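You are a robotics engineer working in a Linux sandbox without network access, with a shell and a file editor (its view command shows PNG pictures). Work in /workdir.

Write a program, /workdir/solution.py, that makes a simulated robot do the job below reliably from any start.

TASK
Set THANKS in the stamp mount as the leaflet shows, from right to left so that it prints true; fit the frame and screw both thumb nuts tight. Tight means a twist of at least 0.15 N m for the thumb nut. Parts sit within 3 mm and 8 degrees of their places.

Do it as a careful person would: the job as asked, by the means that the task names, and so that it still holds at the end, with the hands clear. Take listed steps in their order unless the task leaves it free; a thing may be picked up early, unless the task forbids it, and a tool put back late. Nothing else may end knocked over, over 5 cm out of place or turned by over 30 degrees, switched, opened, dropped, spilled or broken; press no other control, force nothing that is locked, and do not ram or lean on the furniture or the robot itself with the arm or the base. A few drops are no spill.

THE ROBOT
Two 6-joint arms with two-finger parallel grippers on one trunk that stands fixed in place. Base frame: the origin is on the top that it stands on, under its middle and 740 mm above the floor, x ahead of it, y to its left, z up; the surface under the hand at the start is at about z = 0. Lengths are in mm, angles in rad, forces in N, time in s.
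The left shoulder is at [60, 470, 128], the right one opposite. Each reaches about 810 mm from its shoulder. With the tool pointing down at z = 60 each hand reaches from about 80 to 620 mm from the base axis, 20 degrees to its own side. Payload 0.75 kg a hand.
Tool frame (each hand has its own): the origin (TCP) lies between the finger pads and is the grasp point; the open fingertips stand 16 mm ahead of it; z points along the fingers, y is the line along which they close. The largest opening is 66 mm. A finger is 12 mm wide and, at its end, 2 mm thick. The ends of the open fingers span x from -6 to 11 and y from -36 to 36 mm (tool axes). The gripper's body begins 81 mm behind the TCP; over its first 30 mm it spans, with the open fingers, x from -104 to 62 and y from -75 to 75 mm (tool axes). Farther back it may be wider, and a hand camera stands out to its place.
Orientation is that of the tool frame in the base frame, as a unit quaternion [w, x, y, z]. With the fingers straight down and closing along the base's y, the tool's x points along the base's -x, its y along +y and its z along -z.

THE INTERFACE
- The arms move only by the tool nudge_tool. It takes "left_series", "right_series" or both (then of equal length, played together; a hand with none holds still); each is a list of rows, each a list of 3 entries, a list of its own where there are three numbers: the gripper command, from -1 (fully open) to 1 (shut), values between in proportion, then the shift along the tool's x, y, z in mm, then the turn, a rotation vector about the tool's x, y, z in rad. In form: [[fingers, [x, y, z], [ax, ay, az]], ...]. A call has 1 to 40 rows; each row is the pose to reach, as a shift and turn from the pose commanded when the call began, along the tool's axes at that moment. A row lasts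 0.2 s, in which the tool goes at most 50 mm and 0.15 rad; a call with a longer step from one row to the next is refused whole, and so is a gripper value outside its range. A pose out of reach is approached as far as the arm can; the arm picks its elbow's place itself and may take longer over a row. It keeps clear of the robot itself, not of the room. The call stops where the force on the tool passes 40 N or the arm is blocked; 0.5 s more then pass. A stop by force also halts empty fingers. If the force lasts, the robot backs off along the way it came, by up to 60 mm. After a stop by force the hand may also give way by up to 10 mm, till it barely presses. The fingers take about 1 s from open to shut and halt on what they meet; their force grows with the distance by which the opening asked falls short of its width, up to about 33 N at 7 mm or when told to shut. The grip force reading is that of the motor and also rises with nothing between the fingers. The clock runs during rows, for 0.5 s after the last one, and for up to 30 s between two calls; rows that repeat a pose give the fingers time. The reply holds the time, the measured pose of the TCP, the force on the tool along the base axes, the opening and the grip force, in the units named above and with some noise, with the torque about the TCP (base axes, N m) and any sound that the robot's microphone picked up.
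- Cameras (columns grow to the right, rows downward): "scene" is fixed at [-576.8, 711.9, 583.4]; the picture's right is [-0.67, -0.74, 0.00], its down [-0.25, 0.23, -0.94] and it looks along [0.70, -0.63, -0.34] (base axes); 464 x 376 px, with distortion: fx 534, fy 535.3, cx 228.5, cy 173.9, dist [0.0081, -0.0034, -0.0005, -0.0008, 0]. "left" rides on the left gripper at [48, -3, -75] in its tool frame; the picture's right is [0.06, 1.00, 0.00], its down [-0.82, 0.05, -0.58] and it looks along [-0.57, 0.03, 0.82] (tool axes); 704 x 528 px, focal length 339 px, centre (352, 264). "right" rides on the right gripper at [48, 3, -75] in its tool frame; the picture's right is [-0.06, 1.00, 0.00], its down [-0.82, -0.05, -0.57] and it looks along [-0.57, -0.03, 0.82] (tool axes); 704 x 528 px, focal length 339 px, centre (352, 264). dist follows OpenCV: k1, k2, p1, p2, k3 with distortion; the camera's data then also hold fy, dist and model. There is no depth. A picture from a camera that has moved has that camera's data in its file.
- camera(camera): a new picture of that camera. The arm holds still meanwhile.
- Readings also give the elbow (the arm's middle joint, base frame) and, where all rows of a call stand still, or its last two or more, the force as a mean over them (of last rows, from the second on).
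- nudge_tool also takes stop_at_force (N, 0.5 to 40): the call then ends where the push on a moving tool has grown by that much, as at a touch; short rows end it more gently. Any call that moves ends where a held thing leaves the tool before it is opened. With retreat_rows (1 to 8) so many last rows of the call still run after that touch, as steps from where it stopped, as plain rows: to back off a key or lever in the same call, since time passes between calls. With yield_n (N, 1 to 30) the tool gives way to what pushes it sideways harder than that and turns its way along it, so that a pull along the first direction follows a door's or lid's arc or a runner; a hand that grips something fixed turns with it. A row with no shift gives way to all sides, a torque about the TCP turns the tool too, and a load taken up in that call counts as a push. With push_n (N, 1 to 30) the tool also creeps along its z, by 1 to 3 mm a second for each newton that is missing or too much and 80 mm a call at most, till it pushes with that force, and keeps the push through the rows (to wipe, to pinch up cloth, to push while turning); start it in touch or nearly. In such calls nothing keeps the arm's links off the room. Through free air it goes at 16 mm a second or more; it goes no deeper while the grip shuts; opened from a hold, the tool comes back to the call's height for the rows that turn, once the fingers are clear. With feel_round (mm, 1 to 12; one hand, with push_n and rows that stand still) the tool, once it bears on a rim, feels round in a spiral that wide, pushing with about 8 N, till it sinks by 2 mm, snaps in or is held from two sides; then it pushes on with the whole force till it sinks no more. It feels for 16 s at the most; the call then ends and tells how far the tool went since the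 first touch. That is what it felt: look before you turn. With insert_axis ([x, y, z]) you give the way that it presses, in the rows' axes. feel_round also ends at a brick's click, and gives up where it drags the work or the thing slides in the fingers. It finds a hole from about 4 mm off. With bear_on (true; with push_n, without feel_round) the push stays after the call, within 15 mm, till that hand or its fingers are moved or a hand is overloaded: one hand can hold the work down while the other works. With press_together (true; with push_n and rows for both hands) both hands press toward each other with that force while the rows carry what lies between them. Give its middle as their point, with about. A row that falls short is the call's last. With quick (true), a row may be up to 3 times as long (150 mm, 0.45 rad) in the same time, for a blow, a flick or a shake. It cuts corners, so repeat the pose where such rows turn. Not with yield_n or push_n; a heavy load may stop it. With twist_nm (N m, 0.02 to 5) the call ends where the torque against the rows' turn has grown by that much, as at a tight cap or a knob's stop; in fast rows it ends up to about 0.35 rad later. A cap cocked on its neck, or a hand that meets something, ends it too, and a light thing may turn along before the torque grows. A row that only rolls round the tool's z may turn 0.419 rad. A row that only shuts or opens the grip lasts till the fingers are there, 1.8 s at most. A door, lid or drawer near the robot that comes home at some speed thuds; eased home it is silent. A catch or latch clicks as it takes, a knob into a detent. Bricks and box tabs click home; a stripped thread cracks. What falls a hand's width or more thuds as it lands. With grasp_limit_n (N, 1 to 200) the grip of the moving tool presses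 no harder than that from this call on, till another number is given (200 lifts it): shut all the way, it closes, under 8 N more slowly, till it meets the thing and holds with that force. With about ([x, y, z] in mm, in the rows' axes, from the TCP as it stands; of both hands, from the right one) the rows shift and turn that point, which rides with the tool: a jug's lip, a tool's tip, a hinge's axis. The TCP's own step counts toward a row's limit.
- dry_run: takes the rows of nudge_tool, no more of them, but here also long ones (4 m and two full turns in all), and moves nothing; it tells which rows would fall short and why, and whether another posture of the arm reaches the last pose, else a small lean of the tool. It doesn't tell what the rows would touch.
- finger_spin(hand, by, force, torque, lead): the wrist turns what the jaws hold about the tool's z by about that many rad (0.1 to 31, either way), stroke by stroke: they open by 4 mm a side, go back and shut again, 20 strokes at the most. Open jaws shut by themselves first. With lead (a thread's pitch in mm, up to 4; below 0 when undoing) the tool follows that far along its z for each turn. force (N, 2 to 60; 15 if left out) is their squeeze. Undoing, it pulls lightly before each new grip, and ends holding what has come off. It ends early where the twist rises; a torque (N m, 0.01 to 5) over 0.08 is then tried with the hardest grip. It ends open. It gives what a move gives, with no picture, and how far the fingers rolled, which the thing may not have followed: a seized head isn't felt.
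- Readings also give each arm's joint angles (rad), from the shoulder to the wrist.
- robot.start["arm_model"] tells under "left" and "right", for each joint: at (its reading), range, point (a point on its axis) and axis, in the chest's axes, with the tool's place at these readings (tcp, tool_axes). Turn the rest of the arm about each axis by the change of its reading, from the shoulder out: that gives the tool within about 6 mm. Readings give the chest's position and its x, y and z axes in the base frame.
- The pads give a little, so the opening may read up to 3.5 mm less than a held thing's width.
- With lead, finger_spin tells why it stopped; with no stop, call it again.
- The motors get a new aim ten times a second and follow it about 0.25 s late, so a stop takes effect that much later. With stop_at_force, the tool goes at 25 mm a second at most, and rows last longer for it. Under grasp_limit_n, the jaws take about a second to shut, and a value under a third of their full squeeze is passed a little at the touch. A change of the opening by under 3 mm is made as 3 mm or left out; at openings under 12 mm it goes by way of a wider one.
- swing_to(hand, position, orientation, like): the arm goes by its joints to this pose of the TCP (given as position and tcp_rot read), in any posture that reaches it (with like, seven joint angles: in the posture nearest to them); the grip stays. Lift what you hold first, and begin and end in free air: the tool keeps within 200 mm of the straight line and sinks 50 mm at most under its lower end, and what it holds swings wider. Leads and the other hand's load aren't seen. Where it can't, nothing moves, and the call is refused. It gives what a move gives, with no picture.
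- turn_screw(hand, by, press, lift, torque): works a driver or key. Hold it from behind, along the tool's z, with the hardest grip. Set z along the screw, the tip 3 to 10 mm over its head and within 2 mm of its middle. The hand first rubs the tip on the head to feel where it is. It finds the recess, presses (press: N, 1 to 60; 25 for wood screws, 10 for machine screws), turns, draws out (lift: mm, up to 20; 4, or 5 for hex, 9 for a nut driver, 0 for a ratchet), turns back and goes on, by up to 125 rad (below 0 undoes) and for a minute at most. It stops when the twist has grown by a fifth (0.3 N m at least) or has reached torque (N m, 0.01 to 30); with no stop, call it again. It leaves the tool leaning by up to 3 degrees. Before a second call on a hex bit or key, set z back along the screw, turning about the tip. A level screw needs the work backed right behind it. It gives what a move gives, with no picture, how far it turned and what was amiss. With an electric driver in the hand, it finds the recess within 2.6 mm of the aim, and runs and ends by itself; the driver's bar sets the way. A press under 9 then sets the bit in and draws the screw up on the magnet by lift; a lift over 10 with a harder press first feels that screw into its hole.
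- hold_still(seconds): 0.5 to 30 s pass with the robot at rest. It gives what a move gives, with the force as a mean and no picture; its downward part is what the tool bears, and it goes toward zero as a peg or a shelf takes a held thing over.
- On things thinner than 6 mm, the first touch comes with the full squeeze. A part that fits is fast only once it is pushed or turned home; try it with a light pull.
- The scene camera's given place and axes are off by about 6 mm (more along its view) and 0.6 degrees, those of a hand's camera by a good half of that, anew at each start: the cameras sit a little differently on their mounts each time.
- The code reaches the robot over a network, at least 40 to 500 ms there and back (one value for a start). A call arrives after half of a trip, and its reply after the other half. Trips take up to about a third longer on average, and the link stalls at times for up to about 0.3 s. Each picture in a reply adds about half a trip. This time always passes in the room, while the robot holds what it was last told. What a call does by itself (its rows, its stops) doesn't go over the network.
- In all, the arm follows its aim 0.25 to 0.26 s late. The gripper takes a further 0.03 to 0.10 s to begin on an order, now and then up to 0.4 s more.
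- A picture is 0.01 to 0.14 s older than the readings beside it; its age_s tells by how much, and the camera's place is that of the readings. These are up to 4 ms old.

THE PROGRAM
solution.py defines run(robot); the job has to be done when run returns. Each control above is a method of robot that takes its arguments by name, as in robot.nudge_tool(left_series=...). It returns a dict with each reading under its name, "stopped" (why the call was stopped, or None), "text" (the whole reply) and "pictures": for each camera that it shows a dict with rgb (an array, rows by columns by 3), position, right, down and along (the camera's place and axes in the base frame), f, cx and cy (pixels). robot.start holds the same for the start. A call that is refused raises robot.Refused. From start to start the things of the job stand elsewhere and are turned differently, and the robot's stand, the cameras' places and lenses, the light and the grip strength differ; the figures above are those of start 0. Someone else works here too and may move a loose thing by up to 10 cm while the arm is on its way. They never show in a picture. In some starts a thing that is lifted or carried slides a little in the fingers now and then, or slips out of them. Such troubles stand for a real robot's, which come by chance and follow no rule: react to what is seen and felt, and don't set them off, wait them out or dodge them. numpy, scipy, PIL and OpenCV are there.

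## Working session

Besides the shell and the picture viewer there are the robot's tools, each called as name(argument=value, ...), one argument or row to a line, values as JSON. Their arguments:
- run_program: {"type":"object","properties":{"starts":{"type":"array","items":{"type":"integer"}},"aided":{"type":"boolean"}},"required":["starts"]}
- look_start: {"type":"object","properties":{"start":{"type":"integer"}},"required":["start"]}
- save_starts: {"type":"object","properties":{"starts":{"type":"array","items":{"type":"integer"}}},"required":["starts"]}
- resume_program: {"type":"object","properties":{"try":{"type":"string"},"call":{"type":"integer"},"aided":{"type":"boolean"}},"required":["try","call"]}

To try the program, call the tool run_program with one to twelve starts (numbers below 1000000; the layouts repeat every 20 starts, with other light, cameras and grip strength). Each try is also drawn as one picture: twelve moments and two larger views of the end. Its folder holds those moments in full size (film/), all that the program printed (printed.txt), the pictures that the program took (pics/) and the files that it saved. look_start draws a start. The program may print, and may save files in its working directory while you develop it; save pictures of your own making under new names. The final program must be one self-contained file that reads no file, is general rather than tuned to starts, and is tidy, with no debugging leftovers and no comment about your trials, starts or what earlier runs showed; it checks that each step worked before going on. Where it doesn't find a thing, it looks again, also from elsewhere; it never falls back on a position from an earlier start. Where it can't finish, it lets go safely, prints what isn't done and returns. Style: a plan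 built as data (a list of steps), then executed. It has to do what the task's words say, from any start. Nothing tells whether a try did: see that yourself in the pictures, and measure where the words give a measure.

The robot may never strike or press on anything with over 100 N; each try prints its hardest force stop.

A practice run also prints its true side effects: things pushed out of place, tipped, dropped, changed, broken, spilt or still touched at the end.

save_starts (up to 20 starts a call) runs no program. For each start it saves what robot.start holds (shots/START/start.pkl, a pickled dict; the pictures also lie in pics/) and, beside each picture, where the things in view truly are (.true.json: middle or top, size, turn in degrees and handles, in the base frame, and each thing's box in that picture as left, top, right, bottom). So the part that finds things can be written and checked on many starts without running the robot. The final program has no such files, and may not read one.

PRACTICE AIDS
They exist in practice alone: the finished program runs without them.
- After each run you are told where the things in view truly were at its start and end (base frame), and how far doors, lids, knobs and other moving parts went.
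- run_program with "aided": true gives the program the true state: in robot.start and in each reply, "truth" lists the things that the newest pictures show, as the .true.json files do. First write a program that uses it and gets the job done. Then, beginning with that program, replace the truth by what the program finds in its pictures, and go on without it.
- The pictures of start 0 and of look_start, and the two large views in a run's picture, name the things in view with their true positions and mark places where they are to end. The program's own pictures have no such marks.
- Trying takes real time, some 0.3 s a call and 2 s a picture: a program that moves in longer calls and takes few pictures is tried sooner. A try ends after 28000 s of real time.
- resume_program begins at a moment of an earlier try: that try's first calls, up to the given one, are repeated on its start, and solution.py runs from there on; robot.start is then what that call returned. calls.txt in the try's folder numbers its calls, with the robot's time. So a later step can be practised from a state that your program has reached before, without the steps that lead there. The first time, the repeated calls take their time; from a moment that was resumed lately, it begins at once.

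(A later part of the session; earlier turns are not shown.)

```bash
        print(f"The {name} is tight: the wrist read {twists[-2]:.2f} and {twists[-1]:.2f} N m.")

    def recover(self):
        """Empties the hands after a trouble: puts down what is still held, or notes where it fell."""
        load = self.load
        if load and holds(load.hand, load.grip):
            return self.put_down(load)
        self.load = None
        if load and load.seat is not None and apart(load.place, self.places["mount"] @ load.seat) < 8:
            self.fitted[load.name] = load.seat
            self.places[load.name] = self.places["mount"] @ load.seat
        elif load and apart(load.place, self.places[load.name]) > 15:
            del self.places[load.name]
        for hand in self.hands:
            if hand.grip > 0.9:
                hand.set_jaws(min(hand.opening + 12, WIDEST))
            hand.rise(CLEAR_HEIGHT, speed=80)
        return None

    def attempt(self, action, *arguments):
        """Tells whether the action went through, and says why if it did not."""
        try:
            action(*arguments)
        except (Trouble, self.robot.Refused) as trouble:
            print(f"{' '.join([action.__name__, *arguments])}: {trouble}")
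            note('TROUBLE', action.__name__, *arguments, trouble)  #dev
            return False
        return True

    def clear(self):
        for hand in self.hands:
            self.park(hand)

    def execute(self, plan):
        """Does the first step that is not done, until none is left or one has failed too often."""
        failures = Counter()
        while (step := next((step for step in plan if step not in self.done), None)) and failures[step] < TRIES:
            checkpoint(self, step)  #dev
            if self.attempt(getattr(self, step[0]), *step[1:]):
                self.done.add(step)
            else:
                failures[step] += 1
                self.attempt(self.recover)
        checkpoint(self, ('end',))  #dev
        self.attempt(self.clear)
        left = [" ".join(step) for step in plan if step not in self.done]
        print(f"Not done: {'; '.join(left)}." if left else f"{WORD} is set, the frame is on and both nuts are tight.")
EOF
cat > src/z_run.py <<'EOF'


PLAN = [
    ("survey",),
    *(("fit", letter) for letter in WORD),
    ("check", *WORD),
    ("fit", "frame"),
    *((step, nut) for nut in NUTS for step in ("fit", "tighten")),
    ("check", *WORD, "frame", *NUTS),
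]


def run(robot):
    Job(robot).execute(PLAN)
EOF
python3 - <<'EOF'
exec(open('/workdir/dev/ed.py').read())
sub('../dev/trace.py',"""    if TRACE: TRACE.states[k] = (len(TRACE.log) - 1 + CALL0, dump_state(job))""","""    if TRACE:
        n = max(TRACE.states, default=FIRST - 1) + 1
        TRACE.states[n] = (len(TRACE.log) - 1 + CALL0, dump_state(job)); note('==== STEP', n, *k)""")
sub('../dev/trace.py',"job.execute(PLAN[FIRST:LAST], FIRST)","job.execute(PLAN[:LAST])")
sub('../dev/trace.py',"job.held = None","job.load = None; job.done = j.get('done', set())")
sub('../dev/trace.py',"('hands', 'robot', 'held')","('hands', 'robot', 'load')")
sub('../dev/build.py',"    s=s.replace(', first=0):  #DEV','):')\n","")
EOF
python3 dev/build.py; python3 dev/t_leaf.py; cat dev/t_plan.py
```

```text
1603 lines
2 {((584.0, 17.0, 133.0), -91.0)} leaflet <492.0 16.0 0.0 y-1.7 t0.0,0.0> <489.3 12.7 3.0 y-2.0 t2.9,0.2> 120 1.00 
3 {((602.0, -64.0, 133.0), -96.0)} leaflet <510.0 -64.0 0.0 y-6.9 t0.0,0.0> <509.5 -61.5 2.4 y-7.3 t2.9,0.2> 109 1.00 
4 {((614.0, -79.0, 133.0), -89.0)} leaflet <518.0 -80.0 0.0 y0.3 t0.0,0.0> <515.5 -81.7 2.9 y0.3 t2.9,0.2> 97 1.00 
5 {((535.0, -140.0, 133.0), -89.0)} leaflet <446.0 -150.0 0.0 y1.4 t0.0,0.0> <443.4 -141.9 3.5 y1.3 t2.9,0.3> 132 1.00 
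6 {((613.0, -81.0, 133.0), -90.0)} leaflet <528.0 -90.0 0.0 y-0.3 t0.0,0.0> <520.5 -68.7 -0.1 y-0.5 t2.9,-0.0> 99 0.99 
7 {((621.0, -46.0, 133.0), -92.0), ((627.0, -46.0, 133.0), -90.0), ((628.0, -45.0, 133.0), -90.0), ((620.0, -46.0, 133.0), -92.0)} leaflet <538.0 -50.0 0.0 y-1.4 t0.0,0.0> <530.8 -56.9 -1.1 y-1.7 t3.3,-0.1> 95 0.99 
8 {((554.0, -70.0, 133.0), -87.0)} leaflet <464.0 -86.0 0.0 y3.1 t0.0,0.0> <464.5 -87.9 0.5 y3.0 t3.2,0.1> 128 0.99 
9 {((616.0, -32.0, 133.0), -94.0)} leaflet <532.0 -26.0 0.0 y-3.8 t0.0,0.0> <529.2 -36.3 1.2 y-3.9 t2.9,0.1> 99 1.00 
10 {((571.0, -201.0, 133.0), -89.0)} leaflet <484.0 -192.0 0.0 y1.4 t0.0,0.0> <484.2 -190.0 -1.2 y1.3 t3.1,0.1> 119 0.98 
11 {((624.0, -92.0, 133.0), -93.0)} leaflet <548.0 -84.0 0.0 y-2.4 t0.0,0.0> <539.5 -71.9 0.5 y-2.5 t2.9,-0.1> 114 0.99 
13 {((580.0, -72.0, 133.0), -90.0)} leaflet <484.0 -70.0 0.0 y0.0 t0.0,0.0> <482.5 -73.1 2.9 y-0.6 t2.7,0.2> 114 1.00 
14 {((601.0, -120.0, 133.0), -87.0)} leaflet <508.0 -142.0 0.0 y2.4 t0.0,0.0> <507.1 -145.6 0.4 y2.5 t3.1,0.1> 107 0.99 
exec(open('/workdir/dev/lib.py').read())
import sys,time
def layout(s):
    T={}
    for c in ['left','right','scene']:
        for t in json.load(open(f'shots/{s}/pics/000_{c}.true.json'))['things']: T[(t['name'],tuple(t['centre']))]=t
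    P={'pole':STILL}
    for t in T.values():
        n=t['name']; y=np.radians(t['yaw']); c=t['centre']
        if 'block' in n: P[n[7].upper()]=upright((*c[:2],0),y)
        if n=='thumb nut': P[NUTS[NUTS[0] in P]]=upright((*c[:2],0),0)
        if n=='metal frame': P['frame']=upright((*c[:2],12),y+np.pi/2); P['rest']=raised(P['frame'],-12)
        if n=='stamp mount': P['mount']=upright((*c[:2],0),0)
    if 'mount' not in P:
        P['mount']=upright({8:(285,-120,0),17:(335,-170,0)}.get(s,(335,-70,0)),0)
    return P
if __name__=='__main__':
  for s in range(20):
    job=Job(FakeRobot(pickle.load(open(f'shots/{s}/start.pkl','rb')))); job.places=layout(s); out=[]; t0=time.time()
    for name in (*WORD,'frame',*NUTS):
        if name not in job.places: continue
        m=job.choose(name,job.places[name]); d=lambda m:f"{m.hand.name[0]}{m.cost:.1f}"+(f"[{np.degrees(m.grip.grasp[2,1]):.0f},{np.degrees(m.grip.grasp[2,0]):.0f}]" if m.grip.grasp[2,2]>-.999 else '')
        o=f'{name[:5]}:{d(m)}'
        if m.seat is None:
            try:
                p=job.relay_place(name,m.hand,m.grip.grasp,m.grip.opening); m=job.choose(name,p); o+=f'>({p[0,3]:.0f},{p[1,3]:.0f}){d(m)}'
            except Trouble as e: o+='>NONE'; m.seat=job.seats(name)[0]
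        job.places[name]=job.places['mount']@m.seat; out.append(o)
    print(s,f'{time.time()-t0:.0f}s',' '.join(out))
```

```bash
cd /workdir; ls src dev; wc -l src/*
```

```text
dev:
aim.py
an3.py
ba0.py
ba1.py
ba2.py
ba3.py
ba4.py
base.py
base2.py
blk.pkl
build.py
dims.py
ed.py
edge.py
fing.py
fing2.py
hid.py
hid0.pkl
hid2.py
joints.py
joints2.py
joints3.py
joints4.py
joints5.py
kin.py
layouts.py
letters0.py
letters1.py
lib.py
m1.png
m2.png
m_left.png
m_right.png
m_scene.png
mont.py
pic.py
prof.py
shapefit.py
t_col.py
t_leaf.py
t_mount.py
t_plan.py
t_sight.py
t_sm.py
t_stock.py
t_v2.py
t_views.py
trace.py
tri.py
x_dry.py
x_fric.py
x_spin.py
x_survey.py

src:
a_geom.py
b_shapes.py
c_sight.py
d_hand.py
e_find.py
f_calibrate.py
g_bench.py
h_plan.py
i_carry.py
j_fit.py
z_run.py
   89 src/a_geom.py
  150 src/b_shapes.py
  149 src/c_sight.py
  209 src/d_hand.py
   82 src/e_find.py
  147 src/f_calibrate.py
  149 src/g_bench.py
  143 src/h_plan.py
  155 src/i_carry.py
  255 src/j_fit.py
   14 src/z_run.py
 1542 total
```

```bash
cd /workdir; cat src/a_geom.py src/b_shapes.py src/c_sight.py
```

```text
import itertools
from collections import Counter

import cv2
import numpy as np
from scipy.optimize import linear_sum_assignment
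from scipy.spatial.transform import Rotation


class Trouble(Exception):
    """A step did not go as it should."""


# ---------------------------------------------------------------- geometry (mm, rad, 4 x 4 poses)

def spin(vector):
    return cv2.Rodrigues(np.asarray(vector, float))[0]


def turn_between(a, b):
    """The rotation vector that takes the axes of pose a to those of pose b."""
    return Rotation.from_matrix(b[:3, :3] @ a[:3, :3].T).as_rotvec()


def pose(position=(0, 0, 0), axes=np.eye(3)):
    result = np.eye(4)
    result[:3, :3], result[:3, 3] = axes, position
    return result


def upright(position, yaw):
    return pose(position, spin((0, 0, yaw)))


def yaw_of(place):
    return np.arctan2(place[1, 0] - place[0, 1], place[0, 0] + place[1, 1])


def tilt_of(place):
    return np.arccos(np.clip(place[2, 2], -1, 1))


def moved(place, shift=(0, 0, 0), turn=(0, 0, 0)):
    """The pose shifted and turned about its own origin, along the outer axes."""
    return pose(place[:3, 3] + shift, spin(turn) @ place[:3, :3])


def raised(place, height):
    return moved(place, (0, 0, height))


def at_height(place, z):
    return raised(place, z - place[2, 3])


def apart(a, b):
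    return norm(a[:2, 3] - b[:2, 3])


def pointing_down(position, yaw):
    return pose(position, spin((0, 0, yaw)) @ DOWN)


def difference(a, b):
    """How pose b lies in the axes of pose a, as shift and rotation vector."""
    step = inverse(a) @ b
    return np.r_[step[:3, 3], turn_between(np.eye(4), step)]


def carry(place, points):
    return np.asarray(points, float) @ place[:3, :3].T + place[:3, 3]


def unit(vectors):
    return vectors / np.maximum(np.linalg.norm(vectors, axis=-1, keepdims=True), 1e-9)


def grid(*axes):
    return np.array(list(itertools.product(*axes)), float)


def around(reach, step):
    return np.arange(-int(reach / step), int(reach / step) + 1) * step


inverse, norm = np.linalg.inv, np.linalg.norm
DOWN = np.diag([-1.0, 1.0, -1.0])
UP = np.array([0.0, 0.0, 1.0])
STILL = np.eye(4)


# ---------------------------------------------------------------- the things, as edges that a camera can see

def line(a, b, step, side=(0, 0, 0)):
    """Points along an edge, with its direction and the side from which it shows (zero: any)."""
    a, b = np.array(a, float), np.array(b, float)
    count = max(1, int(norm(b - a) / step))
    points = a + np.arange(1, count + 1)[:, None] / (count + 1) * (b - a)
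    return points, np.tile(unit(b - a), (count, 1)), np.tile(np.array(side, float), (count, 1))


def loop(corners, z, step, shows=0):
    """A level, anticlockwise outline; with shows 1 only its near walls count, with -1 only its far ones."""
    return [line((*a, z), (*b, z), step, shows * np.array([b[1] - a[1], a[0] - b[0], 0]))
            for a, b in zip(corners, np.roll(corners, -1, axis=0))]


def oblong(x, y):
    return np.array([(-x, -y), (x, -y), (x, y), (-x, y)])


def ring(radius, count, middle=(0, 0)):
    angles = np.arange(count) * 2 * np.pi / count
    return middle + radius / np.cos(np.pi / count) * np.stack([np.cos(angles), np.sin(angles)], axis=1)


def posts(corners, low, high, step):
    return [line((*corner, low), (*corner, high), step) for corner in corners]


def box(x, y, low, high):
    return (-x, -y, low), (x, y, high)


class Shape:
    """Edges in a thing's own axes, and the solid boxes that hide some of them, each with its pose."""

    def __init__(self, edges, solids=(), poses=None):
        self.points, self.tangents, self.sides = (np.vstack(part) for part in zip(*edges))
        self.solids = np.array(solids, float).reshape(-1, 2, 3)
        self.poses = np.tile(STILL, (len(self.solids), 1, 1)) if poses is None else poses

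    def shown(self, eye):
        return ((self.sides * (eye - self.points)).sum(1) >= 0) & ~self.hides(self.points, eye, -0.1)

    def hides(self, points, eye, margin):
        local = (np.vstack([eye, points]) - self.poses[:, None, :3, 3]) @ self.poses[:, :3, :3]
        points, rays = local[:, 1:], local[:, :1] - local[:, 1:] + 1e-6
        a = (self.solids[:, :1] - margin - points) / rays
        b = (self.solids[:, 1:] + margin - points) / rays
        enter, leave = np.minimum(a, b).max(2), np.maximum(a, b).min(2)
        return ((enter < leave) & (leave > 0) & (enter < 1)).any(0)


def joined(parts):
    """One shape made of several, each with its place."""
    edges = [(carry(place, shape.points), shape.tangents @ place[:3, :3].T, shape.sides @ place[:3, :3].T)
             for shape, place in parts]
    return Shape(edges, np.vstack([shape.solids for shape, _ in parts]),
                 np.vstack([place @ shape.poses for shape, place in parts]))


# Outlines of the raised letters as seen from above, in tenths of a mm; a letter's top points along its block's y.
LETTERS = {name: [np.reshape(part, (-1, 2)) / 10 for part in parts] for name, parts in {
    "T": [[-73, 39, -24, 39, -24, -80, 24, -80, 24, 39, 73, 39, 73, 80, -73, 80]],
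    "H": [[-73, -80, -26, -80, -26, -20, 26, -20, 26, -80, 73, -80, 73, 80, 26, 80, 26, 22, -26, 22, -26, 80, -73, 80]],
    "A": [[-73, -80, -29, -80, -22, -58, 22, -58, 29, -80, 73, -80, 25, 80, -25, 80], [0, 33, 14, -21, -14, -21]],
    "N": [[-73, -80, -32, -80, 29, -4, 29, -80, 73, -80, 73, 80, 32, 80, -29, 4, -29, 80, -73, 80]],
    "K": [[-24, 13, -73, -80, -22, -80, 7, -24, 29, -43, 29, -80, 73, -80, 73, 80, 29, 80, 29, 13, -19, 80, -73, 80]],
    "S": [[40, 73, 5, 80, -22, 78, -50, 68, -64, 52, -69, 29, -27, 27, -14, 41, 6, 44, 20, 36, 6, 25, -44, 12,
           -66, -3, -73, -27, -66, -53, -48, -72, -15, -80, 20, -79, 48, -71, 66, -53, 73, -26, 29, -23, 17, -38,
           -6, -43, -23, -33, -10, -23, 38, -11, 61, 3, 70, 25, 64, 54]],
    "O": [[-22, 79, -50, 66, -67, 41, -73, 0, -67, -41, -50, -66, -22, -79, 22, -79, 50, -66, 67, -41, 73, 0,
           67, 41, 50, 66, 22, 79], [0, 43, 16, 38, 27, 20, 27, -20, 16, -38, 0, -43, -16, -38, -27, -20, -27, 20, -16, 38]],
    "U": [[-73, 80, -73, -25, -61, -58, -38, -74, 0, -81, 38, -74, 61, -58, 73, -25, 73, 80, 26, 80, 26, -22,
           17, -36, 0, -42, -17, -36, -26, -22, -26, 80]],
}.items()}
LETTER_TOP = 28.4
BLOCK_WIDTH = 19.0
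MOUNT_TOP, RECESS_FLOOR, RECESS_END = 25.2, 17.7, 57.9
STUD_Y, STUD_TOP = 92.0, 40.1
FRAME_THICKNESS, FRAME_SEAT, REST_HEIGHT, NUT_HEIGHT = 4.0, 25.7, 12.0, 11.0
LEAFLET_HALF, LEAFLET_LEAN, LEAFLET_DEPTH = 210.0, 0.5, 195.0
NUT_SEAT = FRAME_SEAT + FRAME_THICKNESS


def block_shape(outlines, with_wood):
    foot, body, edges = oblong(9.5, 15), oblong(9.5, 11), []
    for outline in outlines:
        edges += loop(outline, LETTER_TOP, 1.3, -1) + loop(outline, 26, 1.3, 1)
    if with_wood:
        edges += loop(foot, 1.6, 2) + loop(foot, 8, 2)[::2] + loop(body, 23.8, 2.5) + loop(oblong(8.5, 9.7), 26, 2.5)
        edges += posts(foot, 1.6, 8, 2) + posts(body, 8, 23.8, 2)
        edges += [line((*a, 8), (*b, 8), 1.5) for a, b in zip(foot, body)]
    return Shape(edges, [box(9.5, 15, 1.6, 8), box(9.5, 11, 1.6, 23.8), box(8.5, 9.7, 1.6, 26)])


def walls(outer, inner, low, high):
    """The four solid boxes round an oblong opening."""
    (x, y), (u, v) = outer, inner
    return [((-x, -y, low), (-u, y, high)), ((u, -y, low), (x, y, high)),
            ((-x, -y, low), (x, -v, high)), ((-x, v, low), (x, y, high))]


def mount_shape(with_plate):
    edges = loop(oblong(25, 108), MOUNT_TOP, 3) + loop(oblong(15.5, RECESS_END), MOUNT_TOP, 2.5)
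    for y in (-STUD_Y, STUD_Y):
        edges += loop(ring(2.45, 12, (0, y)), STUD_TOP, 9)
    solids = [box(40, 133, 0, 9.4), box(25, 108, 0, RECESS_FLOOR), *walls((25, 108), (15.5, RECESS_END), 0, MOUNT_TOP)]
    if with_plate:
        edges += loop(oblong(40, 133), 9.4, 4) + loop(oblong(40, 133), 0, 6)
        for screw in oblong(25, 121):
            edges += loop(ring(3.6, 8, screw), 10.4, 9)
    return Shape(edges, solids)


def frame_shape():
    top = FRAME_THICKNESS
    edges = loop(oblong(21, 106), top, 3) + loop(oblong(11.8, 58.2), top, 3) + loop(oblong(21, 106), 0, 6, 1)
    for y in (-STUD_Y, STUD_Y):
        edges += loop(ring(3.4, 12, (0, y)), top, 9)
    return Shape(edges, walls((21, 106), (11.8, 58.2), 0, top - 0.3))


def nut_shape():
    edges = loop(ring(12.2, 48), NUT_HEIGHT, 9) + loop(ring(3.25, 20), NUT_HEIGHT, 9) + loop(ring(12.8, 48), 0, 9, 1)
    turns = np.array([upright((0, 0, 0), yaw) for yaw in np.arange(6) * np.pi / 6])
    return Shape(edges, [box(11.8, 3.2, 0, NUT_HEIGHT)] * 6, turns)


def leaflet_shape():
    left, right, up = np.array([(0, LEAFLET_HALF, 0), (0, -LEAFLET_HALF, 0), (120 * LEAFLET_LEAN, 0, 120)])
    return Shape([line(left, right, 8), line(left, left + up, 3), line(right, right + up, 3)])


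def finger_shape(opening):
    """The straight edges of both fingers' silhouettes, in the tool's axes."""
    edges = [((-2.0, 0, 14.7), (-23.0, 5.9, -42.4)), ((-0.9, -0.15, 15.87), (7.2, -0.05, 16.24)),
             ((8.6, 2.6, 14.7), (16.0, 19.4, -23.1))]
    return Shape([line(*(np.add(ends, (0, opening / 2, 0)) * (1, side, 1)), step)
                  for side in (-1, 1) for ends, step in zip(edges, (1.7, 0.8, 1.4))])


FINGER_HULLS = [[(-1.5, 0, 16), (8.3, 0, 16.3), (8.4, 2.4, 15.5), (17.5, 22.7, -30.5), (17.5, 4.9, -30.5),
                 (-27, 7, -53), (-27, 45, -53)],
                [(26, 16, -39), (26, 70, -39), (-10, 16, -60), (-10, 70, -60)]]
SHAPES = {name: block_shape(outlines, True) for name, outlines in LETTERS.items()}
SHAPES.update(frame=frame_shape(), nut=nut_shape(), mount=mount_shape(True), body=mount_shape(False))
FITTED_SHAPES = {**SHAPES, **{name: block_shape(outlines, False) for name, outlines in LETTERS.items()}}


# ---------------------------------------------------------------- fitting shapes to pictures

def solve(residuals, start, rounds, robust=0, scale=1.0):
    """Gauss-Newton steps; the first robust residuals lose weight beyond scale. Gives the solution and its information."""
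    x = np.array(start, float)
    for _ in range(rounds):
        r = residuals(x)
        jacobian = np.stack([(residuals(x + 1e-5 * e) - r) / 1e-5 for e in np.eye(len(x))], axis=1)
        weights = np.r_[1 / (1 + (r[:robust] / scale) ** 2), np.ones(len(r) - robust)]
        information = jacobian.T @ (weights[:, None] * jacobian)
        x -= np.linalg.solve(information, jacobian.T @ (weights * r))
    return x, information


def sample(image, pixels):
    pixels = pixels.astype(np.float32)
    return cv2.remap(image, pixels[..., 0], pixels[..., 1], cv2.INTER_CUBIC, borderMode=cv2.BORDER_REPLICATE)


def edge_field(image, blur):
    """The thin edges of a picture, each as the cosine and sine of twice its normal's angle, spread by blur."""
    gx, gy = (cv2.Sobel(image, cv2.CV_32F, *order) for order in ((1, 0), (0, 1)))
    strongest = (gx ** 2 + gy ** 2).argmax(2)[..., None]
    light = cv2.GaussianBlur(image.mean(2), (0, 0), 2) + 20
    gx, gy = (np.take_along_axis(g, strongest, 2)[..., 0] / light for g in (gx, gy))
    edges = cv2.Canny((gx * 1000).astype(np.int16), (gy * 1000).astype(np.int16), 120, 240, L2gradient=True) > 0
    angle = 2 * np.arctan2(gy, gx)
    return cv2.GaussianBlur(np.dstack([np.cos(angle), np.sin(angle)]) * edges[..., None], (0, 0), blur) * blur * 2.5


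class Fit:
    """Where a shape was found, and how many of its edge points in sight lie on edges of the picture."""

    def __init__(self, place, hits, in_sight, information):
        self.place, self.hits, self.share, self.information = place, hits, hits / max(in_sight, 1), information

    def sound(self, share=0.6, hits=30):
        return self.share >= share and self.hits >= hits


class View:
    """One picture of a hand's camera, and the joints with which it was taken."""

    def __init__(self, hand, picture, joints, opening):
        self.hand, self.joints, self.opening = hand, joints, opening
        self.image = cv2.GaussianBlur(picture["rgb"].astype(np.float32) * hand.white, (0, 0), 0.7)
        self.focal, self.centre = picture["f"], np.array([picture["cx"], picture["cy"]]) - 0.5
        self.covers = []
        self.update()

    def update(self):
        """Takes over the hand's newest calibration."""
        self.tool = self.hand.true_pose(self.joints)
        self.camera = self.tool @ self.hand.eye
        fingers = np.zeros(self.image.shape[:2], np.uint8)
        for side, hull in itertools.product((-1, 1), FINGER_HULLS):
            corners = self.project(carry(self.tool, np.add(hull, (0, self.opening / 2, 0)) * (1, side, 1)))
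            cv2.fillConvexPoly(fingers, cv2.convexHull(corners.round().astype(np.int32)), 1)
        self.free = cv2.dilate(fingers, np.ones((7, 7), np.uint8)) == 0
        self.free[:3] = self.free[-3:] = self.free[:, :3] = self.free[:, -3:] = False

    def project(self, points):
        local = (points - self.camera[:3, 3]) @ self.camera[:3, :3]
        return self.focal * local[..., :2] / np.maximum(local[..., 2:], 1) + self.centre

    def ground(self, pixel, z):
        ray = self.camera[:3, :3] @ np.r_[(pixel - self.centre) / self.focal, 1]
        return self.camera[:3, 3] + ray * (z - self.camera[2, 3]) / min(ray[2], -1e-3)

    def index(self, pixels):
        limit = np.array(self.free.shape[::-1]) - 1
        whole = np.clip(pixels.round(), 0, limit).astype(int)
        return whole[..., 1], whole[..., 0]

    def sees(self, points):
        return self.free[self.index(self.project(points))]

    def shown_size(self, shape, place):
        """How much of the shape is in sight, and how near."""
        return self.sees(carry(place, shape.points)).mean() ** 2 / norm(place[:3, 3] - self.camera[:3, 3])

    def outline(self, shape, place):
        """The shape's points that face the camera and that no other thing hides, with their pixels and normals."""
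        eye = self.camera[:3, 3]
        shown = shape.shown(carry(inverse(place), eye))
        for cover, where in self.covers:
            if cover is not shape:
                shown &= ~cover.hides(carry(inverse(where) @ place, shape.points), carry(inverse(where), eye), 0.8)
        points = shape.points[shown]
        pixels = self.project(carry(place, points))
        along = unit(self.project(carry(place, points + 0.1 * shape.tangents[shown])) - pixels)
        return points, pixels, along[:, ::-1] * (1, -1)

    def nearest_edges(self, pixels, normals, reach):
        """How far along each normal the best edge lies, and whether there is one."""
        steps = np.arange(-reach - 1, reach + 1.01, 0.5)
        across = pixels[:, None] + steps[:, None] * normals[:, None]
        along = (normals[:, ::-1] * (1, -1))[:, None]
        profile = sum(sample(self.image, across + k * along) for k in (-1.5, 0, 1.5)) / 3
        slope = norm(profile[:, 2:] - profile[:, :-2], axis=2) / (profile.mean((1, 2))[:, None] + 20)
        before, here, after = slope[:, :-2], slope[:, 1:-1], slope[:, 2:]
        steps = steps[2:-2]
        merit = here * (here >= np.maximum(before, after)) * (here > 0.03) * np.exp(-(steps / reach) ** 2)
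        best = np.arange(len(pixels)), merit.argmax(1)
        bend = np.minimum(before[best] - 2 * here[best] + after[best], -1e-9)
        return steps[best[1]] + 0.25 * (before[best] - after[best]) / bend, merit[best] > 0

    def refine(self, shape, guess, slack, reaches=(5, 3, 2), axes=np.eye(3), masked=True):
        """Draws the shape onto the nearest edges. slack: how far off the guess may be, in shift and turn along axes."""
        def placed(x):
            return moved(guess, axes @ x[:3], axes @ x[3:])

        x = np.zeros(6)
        for reach in reaches:
            points, pixels, normals = self.outline(shape, placed(x))
            inside = self.free[self.index(pixels)] if masked else (abs(pixels - self.centre) < self.centre - 3).all(1)
            if inside.sum() < 12:
                return Fit(guess, 0, 0, None)
            offsets, found = self.nearest_edges(pixels[inside], normals[inside], reach)
            points, pixels, normals = (part[inside][found] for part in (points, pixels, normals))
            targets = pixels + offsets[found, None] * normals

            def misses(x):
                return ((self.project(carry(placed(x), points)) - targets) * normals).sum(1)

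            noise = 0.3 * reach
            x, information = solve(lambda x: np.r_[misses(x) / noise, x / slack], x, 2, len(points), 0.7)
        return Fit(placed(x), int((abs(misses(x)) < 0.7).sum()), int(inside.sum()), information)

    def search(self, shape, guess, offsets, blur, slack, axes=np.eye(3), masked=True):
        """Tries the guess shifted and turned by each row of offsets, refines the most promising, and gives the best."""
        points, _, normals = self.outline(shape, guess)
        if len(points) < 12:
            return Fit(guess, 0, 0, None)
        points, normals = (part[::len(points) // 150 + 1] for part in (points, normals))
        field = edge_field(self.image, blur) * (self.free[..., None] if masked else 1)
        wanted = np.stack([normals[:, 0] ** 2 - normals[:, 1] ** 2, 2 * normals.prod(1)], axis=1)
        shifts, turns = offsets[:, :3] @ axes.T, offsets[:, 3:] @ axes.T
        arms = points @ guess[:3, :3].T
        scores = []
        for rows in np.array_split(np.arange(len(offsets)), len(offsets) // 2000 + 1):
            turned = arms @ Rotation.from_rotvec(turns[rows]).as_matrix().transpose(0, 2, 1)
            pixels = self.project(turned + guess[:3, 3] + shifts[rows, None])
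            scores.append((field[self.index(pixels)] * wanted).sum((1, 2)))
        starts = [guess] + [moved(guess, shifts[k], turns[k]) for k in np.argsort(-np.concatenate(scores))[:6]]
        fits = [self.refine(shape, start, slack, (2 * blur + 1, blur + 1, 2, 2), axes, masked) for start in starts]
        return max(fits, key=lambda fit: fit.hits * (1 - 0.005 * norm((fit.place - guess)[:3, 3])))
```

```bash
cd /workdir; cat src/d_hand.py src/e_find.py
```

```text
# ---------------------------------------------------------------- the hands

JOINTS = [0, 1, 3, 4, 5, 6]
WIDEST = 66.0
FINGERTIP = np.array([3.4, 0, 16])
ROW_TIME = 0.2
STRAIGHTEST = 0.52
RAIL = grid((-30, 30), (-75, 0, 75), [-95])
# How far a joint's command has to lead it, for the arm's weight and for friction: a fixed part, and a part that grows
# with each mm that the elbow stands out from the shoulder.
SAG = np.array([[0, -13.5, -5.2, 0, -1.3, 0], [0, -0.059, 0, 0, 0, 0]]) / 1000
FRICTION = np.array([[3, 13.3, 7.8, 3, 3.9, 4], [0, 0.031, 0, 0, 0, 0]]) / 1000


class Hand:
    """One arm with its gripper and camera. Poses are true ones: the readings, corrected by the calibration."""

    def __init__(self, robot, name):
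        self.robot, self.name = robot, name
        start = robot.start
        model = start["arm_model"][name]
        chest = pose(start["chest position"], np.transpose(start["chest axes"]))
        self.zero, self.limits = np.array(model["at"])[JOINTS], np.array(model["range"])[JOINTS]
        self.pivots = carry(chest, model["point"])[JOINTS]
        self.axes = unit(np.array(model["axis"])[JOINTS] @ chest[:3, :3].T)
        self.rest = chest @ pose(model["tcp"], Rotation.from_matrix(np.transpose(model["tool_axes"])).as_matrix())
        self.wrist = carry(inverse(self.rest), self.pivots[4]) * UP
        self.span = norm(carry(self.forward(np.array([0, 0, STRAIGHTEST, 0, 0, 0])), self.wrist) - self.pivots[1])
        self.offsets = np.zeros(6)
        self.read(start)
        self.aim = self.command_for(self.joints, 0)
        self.given_eye = inverse(self.forward(self.joints)) @ self.camera_pose(start["pictures"][name])
        self.eye, self.white = self.given_eye, np.ones(3, np.float32)
        self.grip, self.aim_known, self.last_goal = -1.0, False, None

    @staticmethod
    def camera_pose(picture):
        axes = np.transpose([picture["right"], picture["down"], picture["along"]])
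        return pose(picture["position"], Rotation.from_matrix(axes).as_matrix())

    def read(self, reply):
        w, x, y, z = reply[self.name + "_tcp_rot"]
        reading = pose(reply[self.name + "_position"], Rotation.from_quat([x, y, z, w]).as_matrix())
        self.joints = self.backward(reading, np.array(reply[self.name + "_joint angles"])[JOINTS])
        self.opening, self.twist = reply[self.name + "_width"], reply[self.name + "_moment"][2]

    def chain(self, joints):
        """The tool's pose, and each joint's axis and a point on it."""
        place, axes, pivots = np.eye(4), [], []
        for axis, pivot, angle in zip(self.axes, self.pivots, joints - self.zero):
            axes.append(place[:3, :3] @ axis)
            pivots.append(carry(place, pivot))
            turn = spin(axis * angle)
            place = place @ pose(pivot - turn @ pivot, turn)
        return place @ self.rest, np.array(axes), np.array(pivots)

    def forward(self, joints):
        return self.chain(joints)[0]

    def backward(self, goal, joints):
        joints = joints.copy()
        for _ in range(40):
            place, axes, pivots = self.chain(joints)
            jacobian = np.vstack([np.cross(axes, place[:3, 3] - pivots).T, axes.T * 200])
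            error = np.r_[goal[:3, 3] - place[:3, 3], turn_between(place, goal) * 200]
            if norm(error) < 0.005:
                break
            step = np.linalg.solve(jacobian.T @ jacobian + 4 * np.eye(6), jacobian.T @ error)
            joints += step / max(1, abs(step).max() / 0.4)
        return joints

    def true_pose(self, joints):
        return self.forward(joints + self.offsets)

    @property
    def tool(self):
        return self.true_pose(self.joints)

    def joints_for(self, goal):
        """The readings with which the tool truly stands at goal."""
        place = self.forward(self.zero)
        seed = self.zero.copy()
        bearing = [np.arctan2(*(p[:2, 3] - self.pivots[0, :2])[::-1]) for p in (place, goal)]
        seed[0] += (bearing[1] - bearing[0]) * self.axes[0, 2]
        roll = turn_between(self.forward(seed), goal) @ self.chain(seed)[1][5]
        seed[5] += roll
        joints = self.backward(goal, seed) - self.offsets
        joints[5] = (joints[5] + np.pi) % (2 * np.pi) - np.pi
        return joints

    def may_reach(self, goal):
        """Whether goal is neither too far from the shoulder, nor so near that the gripper would meet it."""
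        nearest = norm(carry(goal, RAIL)[:, :2] - self.pivots[0, :2], axis=1).min()
        return nearest > 128 and norm(carry(goal, self.wrist) - self.pivots[1]) < self.span

    def reaches(self, goal):
        if not self.may_reach(goal):
            return False
        joints = self.joints_for(goal)
        inside = (joints > self.limits[:, 0] + 0.08).all() and (joints < self.limits[:, 1] - 0.08).all()
        return inside and norm(self.true_pose(joints) - goal) < 0.1

    def look(self):
        picture = self.robot.camera(camera=self.name)["pictures"][self.name]
        self.joints = self.backward(self.camera_pose(picture) @ inverse(self.given_eye), self.joints)
        return View(self, picture, self.joints, self.opening)

    def play(self, steps, **options):
        """Plays shifts and turns from the commanded pose in one call. Tells whether no rising twist ended it."""
        series = [[self.grip, step[:3].tolist(), step[3:].tolist()] for step in steps]
        reply = self.robot.nudge_tool(**{self.name + "_series": series}, **options)
        self.read(reply)
        self.aim = self.aim @ pose(steps[-1][:3], spin(steps[-1][3:]))
        stop = reply["stopped"] or ("it fell short" if "short by" in reply["text"] else "")
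        if stop:
            self.aim, self.aim_known = self.command_for(self.joints, 0), False
            if "torque grew" not in stop:
                raise Trouble(f"the {self.name} hand did not get through its move: {stop}")
        return not stop

    def send(self, commands):
        """Plays commanded poses, one a row, with more rows between them where a step would be too long."""
        rows, last = [], self.aim
        for command in commands:
            shift, turn = command[:3, 3] - last[:3, 3], turn_between(last, command)
            parts = int(max(norm(shift) / 47, norm(turn) / 0.142)) + 1
            rows += [moved(last, shift * k / parts, turn * k / parts) for k in range(1, parts + 1)]
            last = command
        for k in range(0, len(rows), 20):
            self.play([difference(self.aim, row) for row in rows[k:k + 20]])

    def roll(self, angle, **options):
        """Turns the tool clockwise round the line through the middle of its fingertips."""
        turns = np.linspace(0, angle, int(abs(angle) / 0.142) + 2)[1:]
        return self.play([np.array([FINGERTIP[0] * (1 - np.cos(turn)), -FINGERTIP[0] * np.sin(turn), 0, 0, 0, turn])
                          for turn in turns], **options)

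    def path(self, start, goal, speed):
        """Joint targets, one a row, that take the tool straight to goal and ease in and out."""
        begin, end = self.true_pose(start), self.joints_for(goal)
        way = goal[:3, 3] - begin[:3, 3]
        swing = abs((end - start)[5] - (end - start)[0]) + tilt_of(inverse(begin) @ goal)
        need = max(norm(way) / (speed * ROW_TIME), swing / 0.135)
        count = int(need + min(3, 1 + 2 * need))
        pace = np.minimum(np.minimum(np.arange(count) + 1, np.arange(count, 0, -1)), 3)
        for share in np.cumsum(pace) / pace.sum():
            between = start + self.offsets + share * (end - start)
            yield self.backward(pose(begin[:3, 3] + share * way, self.forward(between)[:3, :3]), between) - self.offsets

    def command_for(self, joints, senses):
        """The pose to command so that the joints come to these readings, each turning in its sense (0: at rest)."""
        place, _, pivots = self.chain(joints)
        load = np.array([1, (pivots[2] - pivots[1])[:2] @ unit((place[:3, 3] - pivots[0])[:2])])
        return self.forward(joints + load @ SAG + senses * (load @ FRICTION))

    def move(self, *goals, speed=200.0, opening=None, pressing=False):
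        """Goes through the goals, leading each joint by its friction; pressing, it goes on from its last goal."""
        if opening is not None:
            self.grip = 1 - 2 * opening / WIDEST
        target, senses = self.last_goal if pressing else (self.joints, np.zeros(6))
        farthest, commands = target, []
        for goal in goals:
            for target in self.path(target, goal, speed):
                step = target - farthest
                senses = np.where(abs(step) > 0.0012, np.sign(step), senses)
                farthest = np.where(step * senses > 0, target, farthest)
                commands.append(self.command_for(target, senses))
        self.last_goal = target, senses
        self.send(commands + commands[-1:])

    def settle(self, goal, within, **options):
        """Comes down onto goal, again if need be, till it is that near along the tool's axes. Gives how far off it is."""
        shift = np.zeros(3)
        for attempt in range(5):
            if attempt:
                self.move(raised(moved(goal, shift), 9), **options)
            self.move(moved(goal, shift), **options)
            error = difference(goal, self.tool)
            if (abs(error[:3]) < within).all() and norm(error[3:]) < 0.02:
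                break
            note('settle off', dd(error))  #dev
            shift += np.clip(goal[:3, 3] - self.tool[:3, 3], -4, 4) / (attempt + 2)
        return error

    def swing(self, goal):
        """Goes to goal through free air, by a call that leaves no doubt about the commanded pose."""
        joints = self.joints_for(goal)
        self.aim = self.command_for(joints, 0)
        x, y, z, w = Rotation.from_matrix(self.aim[:3, :3]).as_quat().tolist()
        self.read(self.robot.swing_to(hand=self.name, position=self.aim[:3, 3].tolist(), orientation=[w, x, y, z],
                                      like=np.insert(joints, 2, 0).tolist()))
        self.aim_known = True

    def rise(self, height, **options):
        """Goes straight up to that height, unless the tool is higher."""
        if self.tool[2, 3] < height - 5:
            self.move(raised(self.tool, height - self.tool[2, 3]), **options)
        if not self.aim_known:
            self.swing(self.tool)

    def set_jaws(self, opening):
        self.grip = 1 - 2 * opening / WIDEST
        self.play([np.zeros(6)])

    def relax(self, press=0.0):
        """Commands the pose at which the tool stands, so that it neither pushes nor creeps, or one press mm lower."""
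        self.send([raised(self.command_for(self.joints, 0), -press)])


# ---------------------------------------------------------------- finding the things

def tints(image):
    """How far each pixel leans to red (above 0) or brass (below 0), and how warm its colour is."""
    red, green, blue = image.transpose(2, 0, 1)
    light = image.mean(2) + 8
    return ((red + blue) / 2 - green) / light, (red - blue) / light


def normalised(patches):
    flat = patches.reshape(*patches.shape[:-2], -1)
    return unit(flat - flat.mean(-1, keepdims=True))


def letter_patterns():
    """Each letter at each of LETTER_YAWS, half a mm a pixel, drawn about its centre of area; and those centres."""
    patterns, centres = [], []
    for outlines in LETTERS.values():
        areas = [cv2.moments(outline.astype(np.float32)) for outline in outlines]
        signs = [1] + [-1] * (len(areas) - 1)
        total = [sum(sign * area[key] for sign, area in zip(signs, areas)) for key in ("m10", "m01", "m00")]
        centres.append(np.array([total[0], total[1], 0]) / total[2])
        for yaw in LETTER_YAWS:
            drawing = np.zeros((196, 196), np.float32)
            turned = [(outline - centres[-1][:2]) @ spin((0, 0, yaw))[:2, :2].T for outline in outlines]
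            cv2.fillPoly(drawing, [(outline[:, ::-1] * 8 + 97.5).round().astype(np.int32) for outline in turned], 1)
            patterns.append(cv2.resize(cv2.GaussianBlur(drawing, (0, 0), 5), (49, 49), interpolation=cv2.INTER_AREA))
    return normalised(np.array(patterns)), dict(zip(LETTERS, centres))


LETTER_YAWS = np.arange(72) * 2 * np.pi / 72
PATTERNS, INK_CENTRES = letter_patterns()


def patch(view, image, middle, reach, step):
    """The picture as it lies on a level plane round a point; rows run along x and columns along y."""
    steps = around(reach, step)
    points = middle + grid(steps, steps, [0]).reshape(len(steps), len(steps), 3)
    return sample(image, view.project(points)), view.sees(points)


def blobs(view, mask, z, smallest, largest):
    """The middles, taken at height z, of the mask's patches whose area in mm² lies in that range."""
    _, _, stats, middles = cv2.connectedComponentsWithStats((mask & view.free).astype(np.uint8))
    for pixels, middle in zip(stats[1:, cv2.CC_STAT_AREA], middles[1:]):
        if pixels >= 25:
            point, a, b = (view.ground(middle + step, z) for step in ((0, 0), (1, 0), (0, 1)))
            if smallest < pixels * norm(np.cross(a - point, b - point)) < largest and norm(point - view.camera[:3, 3]) < 520:
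                yield point


class Sighting:
    """A loose thing seen in one picture: for each kind that it may be, how well that fits and how it would lie."""

    def __init__(self, view, point, scores, places):
        self.view, self.point, self.scores, self.places = view, point, scores, places
        self.kind = max(scores, key=scores.get)


def sightings(view):
    lean, warmth = tints(view.image)
    found = []
    for point in blobs(view, lean > 0.22, LETTER_TOP - 0.7, 70, 380):
        wide, seen = patch(view, np.clip(lean, 0, 0.6) * view.image.mean(2) ** 0.5, point, 13.5, 0.5)
        if seen[8:-8, 8:-8].all():
            shifted = np.lib.stride_tricks.sliding_window_view(wide, (49, 49))
            match = (normalised(shifted).reshape(49, -1) @ PATTERNS.T).reshape(7, 7, len(LETTERS), -1)
            scores, places = {}, {}
            for k, letter in enumerate(LETTERS):
                i, j, turn = np.unravel_index(match[:, :, k].argmax(), (7, 7, len(LETTER_YAWS)))
                scores[letter] = match[i, j, k, turn]
                ink = upright((point[0] + (i - 3) / 2, point[1] + (j - 3) / 2, 0), LETTER_YAWS[turn])
                places[letter] = ink @ pose(-INK_CENTRES[letter])
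            found.append(Sighting(view, point, scores, places))
    brass = (lean < -0.13) & (warmth > 0.75)
    for point in blobs(view, cv2.morphologyEx(brass.astype(np.uint8), cv2.MORPH_CLOSE, np.ones((5, 5))) > 0, 6.5, 400, 1100):
        if patch(view, lean, point, 10, 5)[1].all():
            fit = view.refine(SHAPES["nut"], pose((point[0], point[1], 0)), (4, 4, 0.5, 0.005, 0.005, 0.001))
            found.append(Sighting(view, point, {"nut": fit.share}, {"nut": fit.place}))
    return found
```

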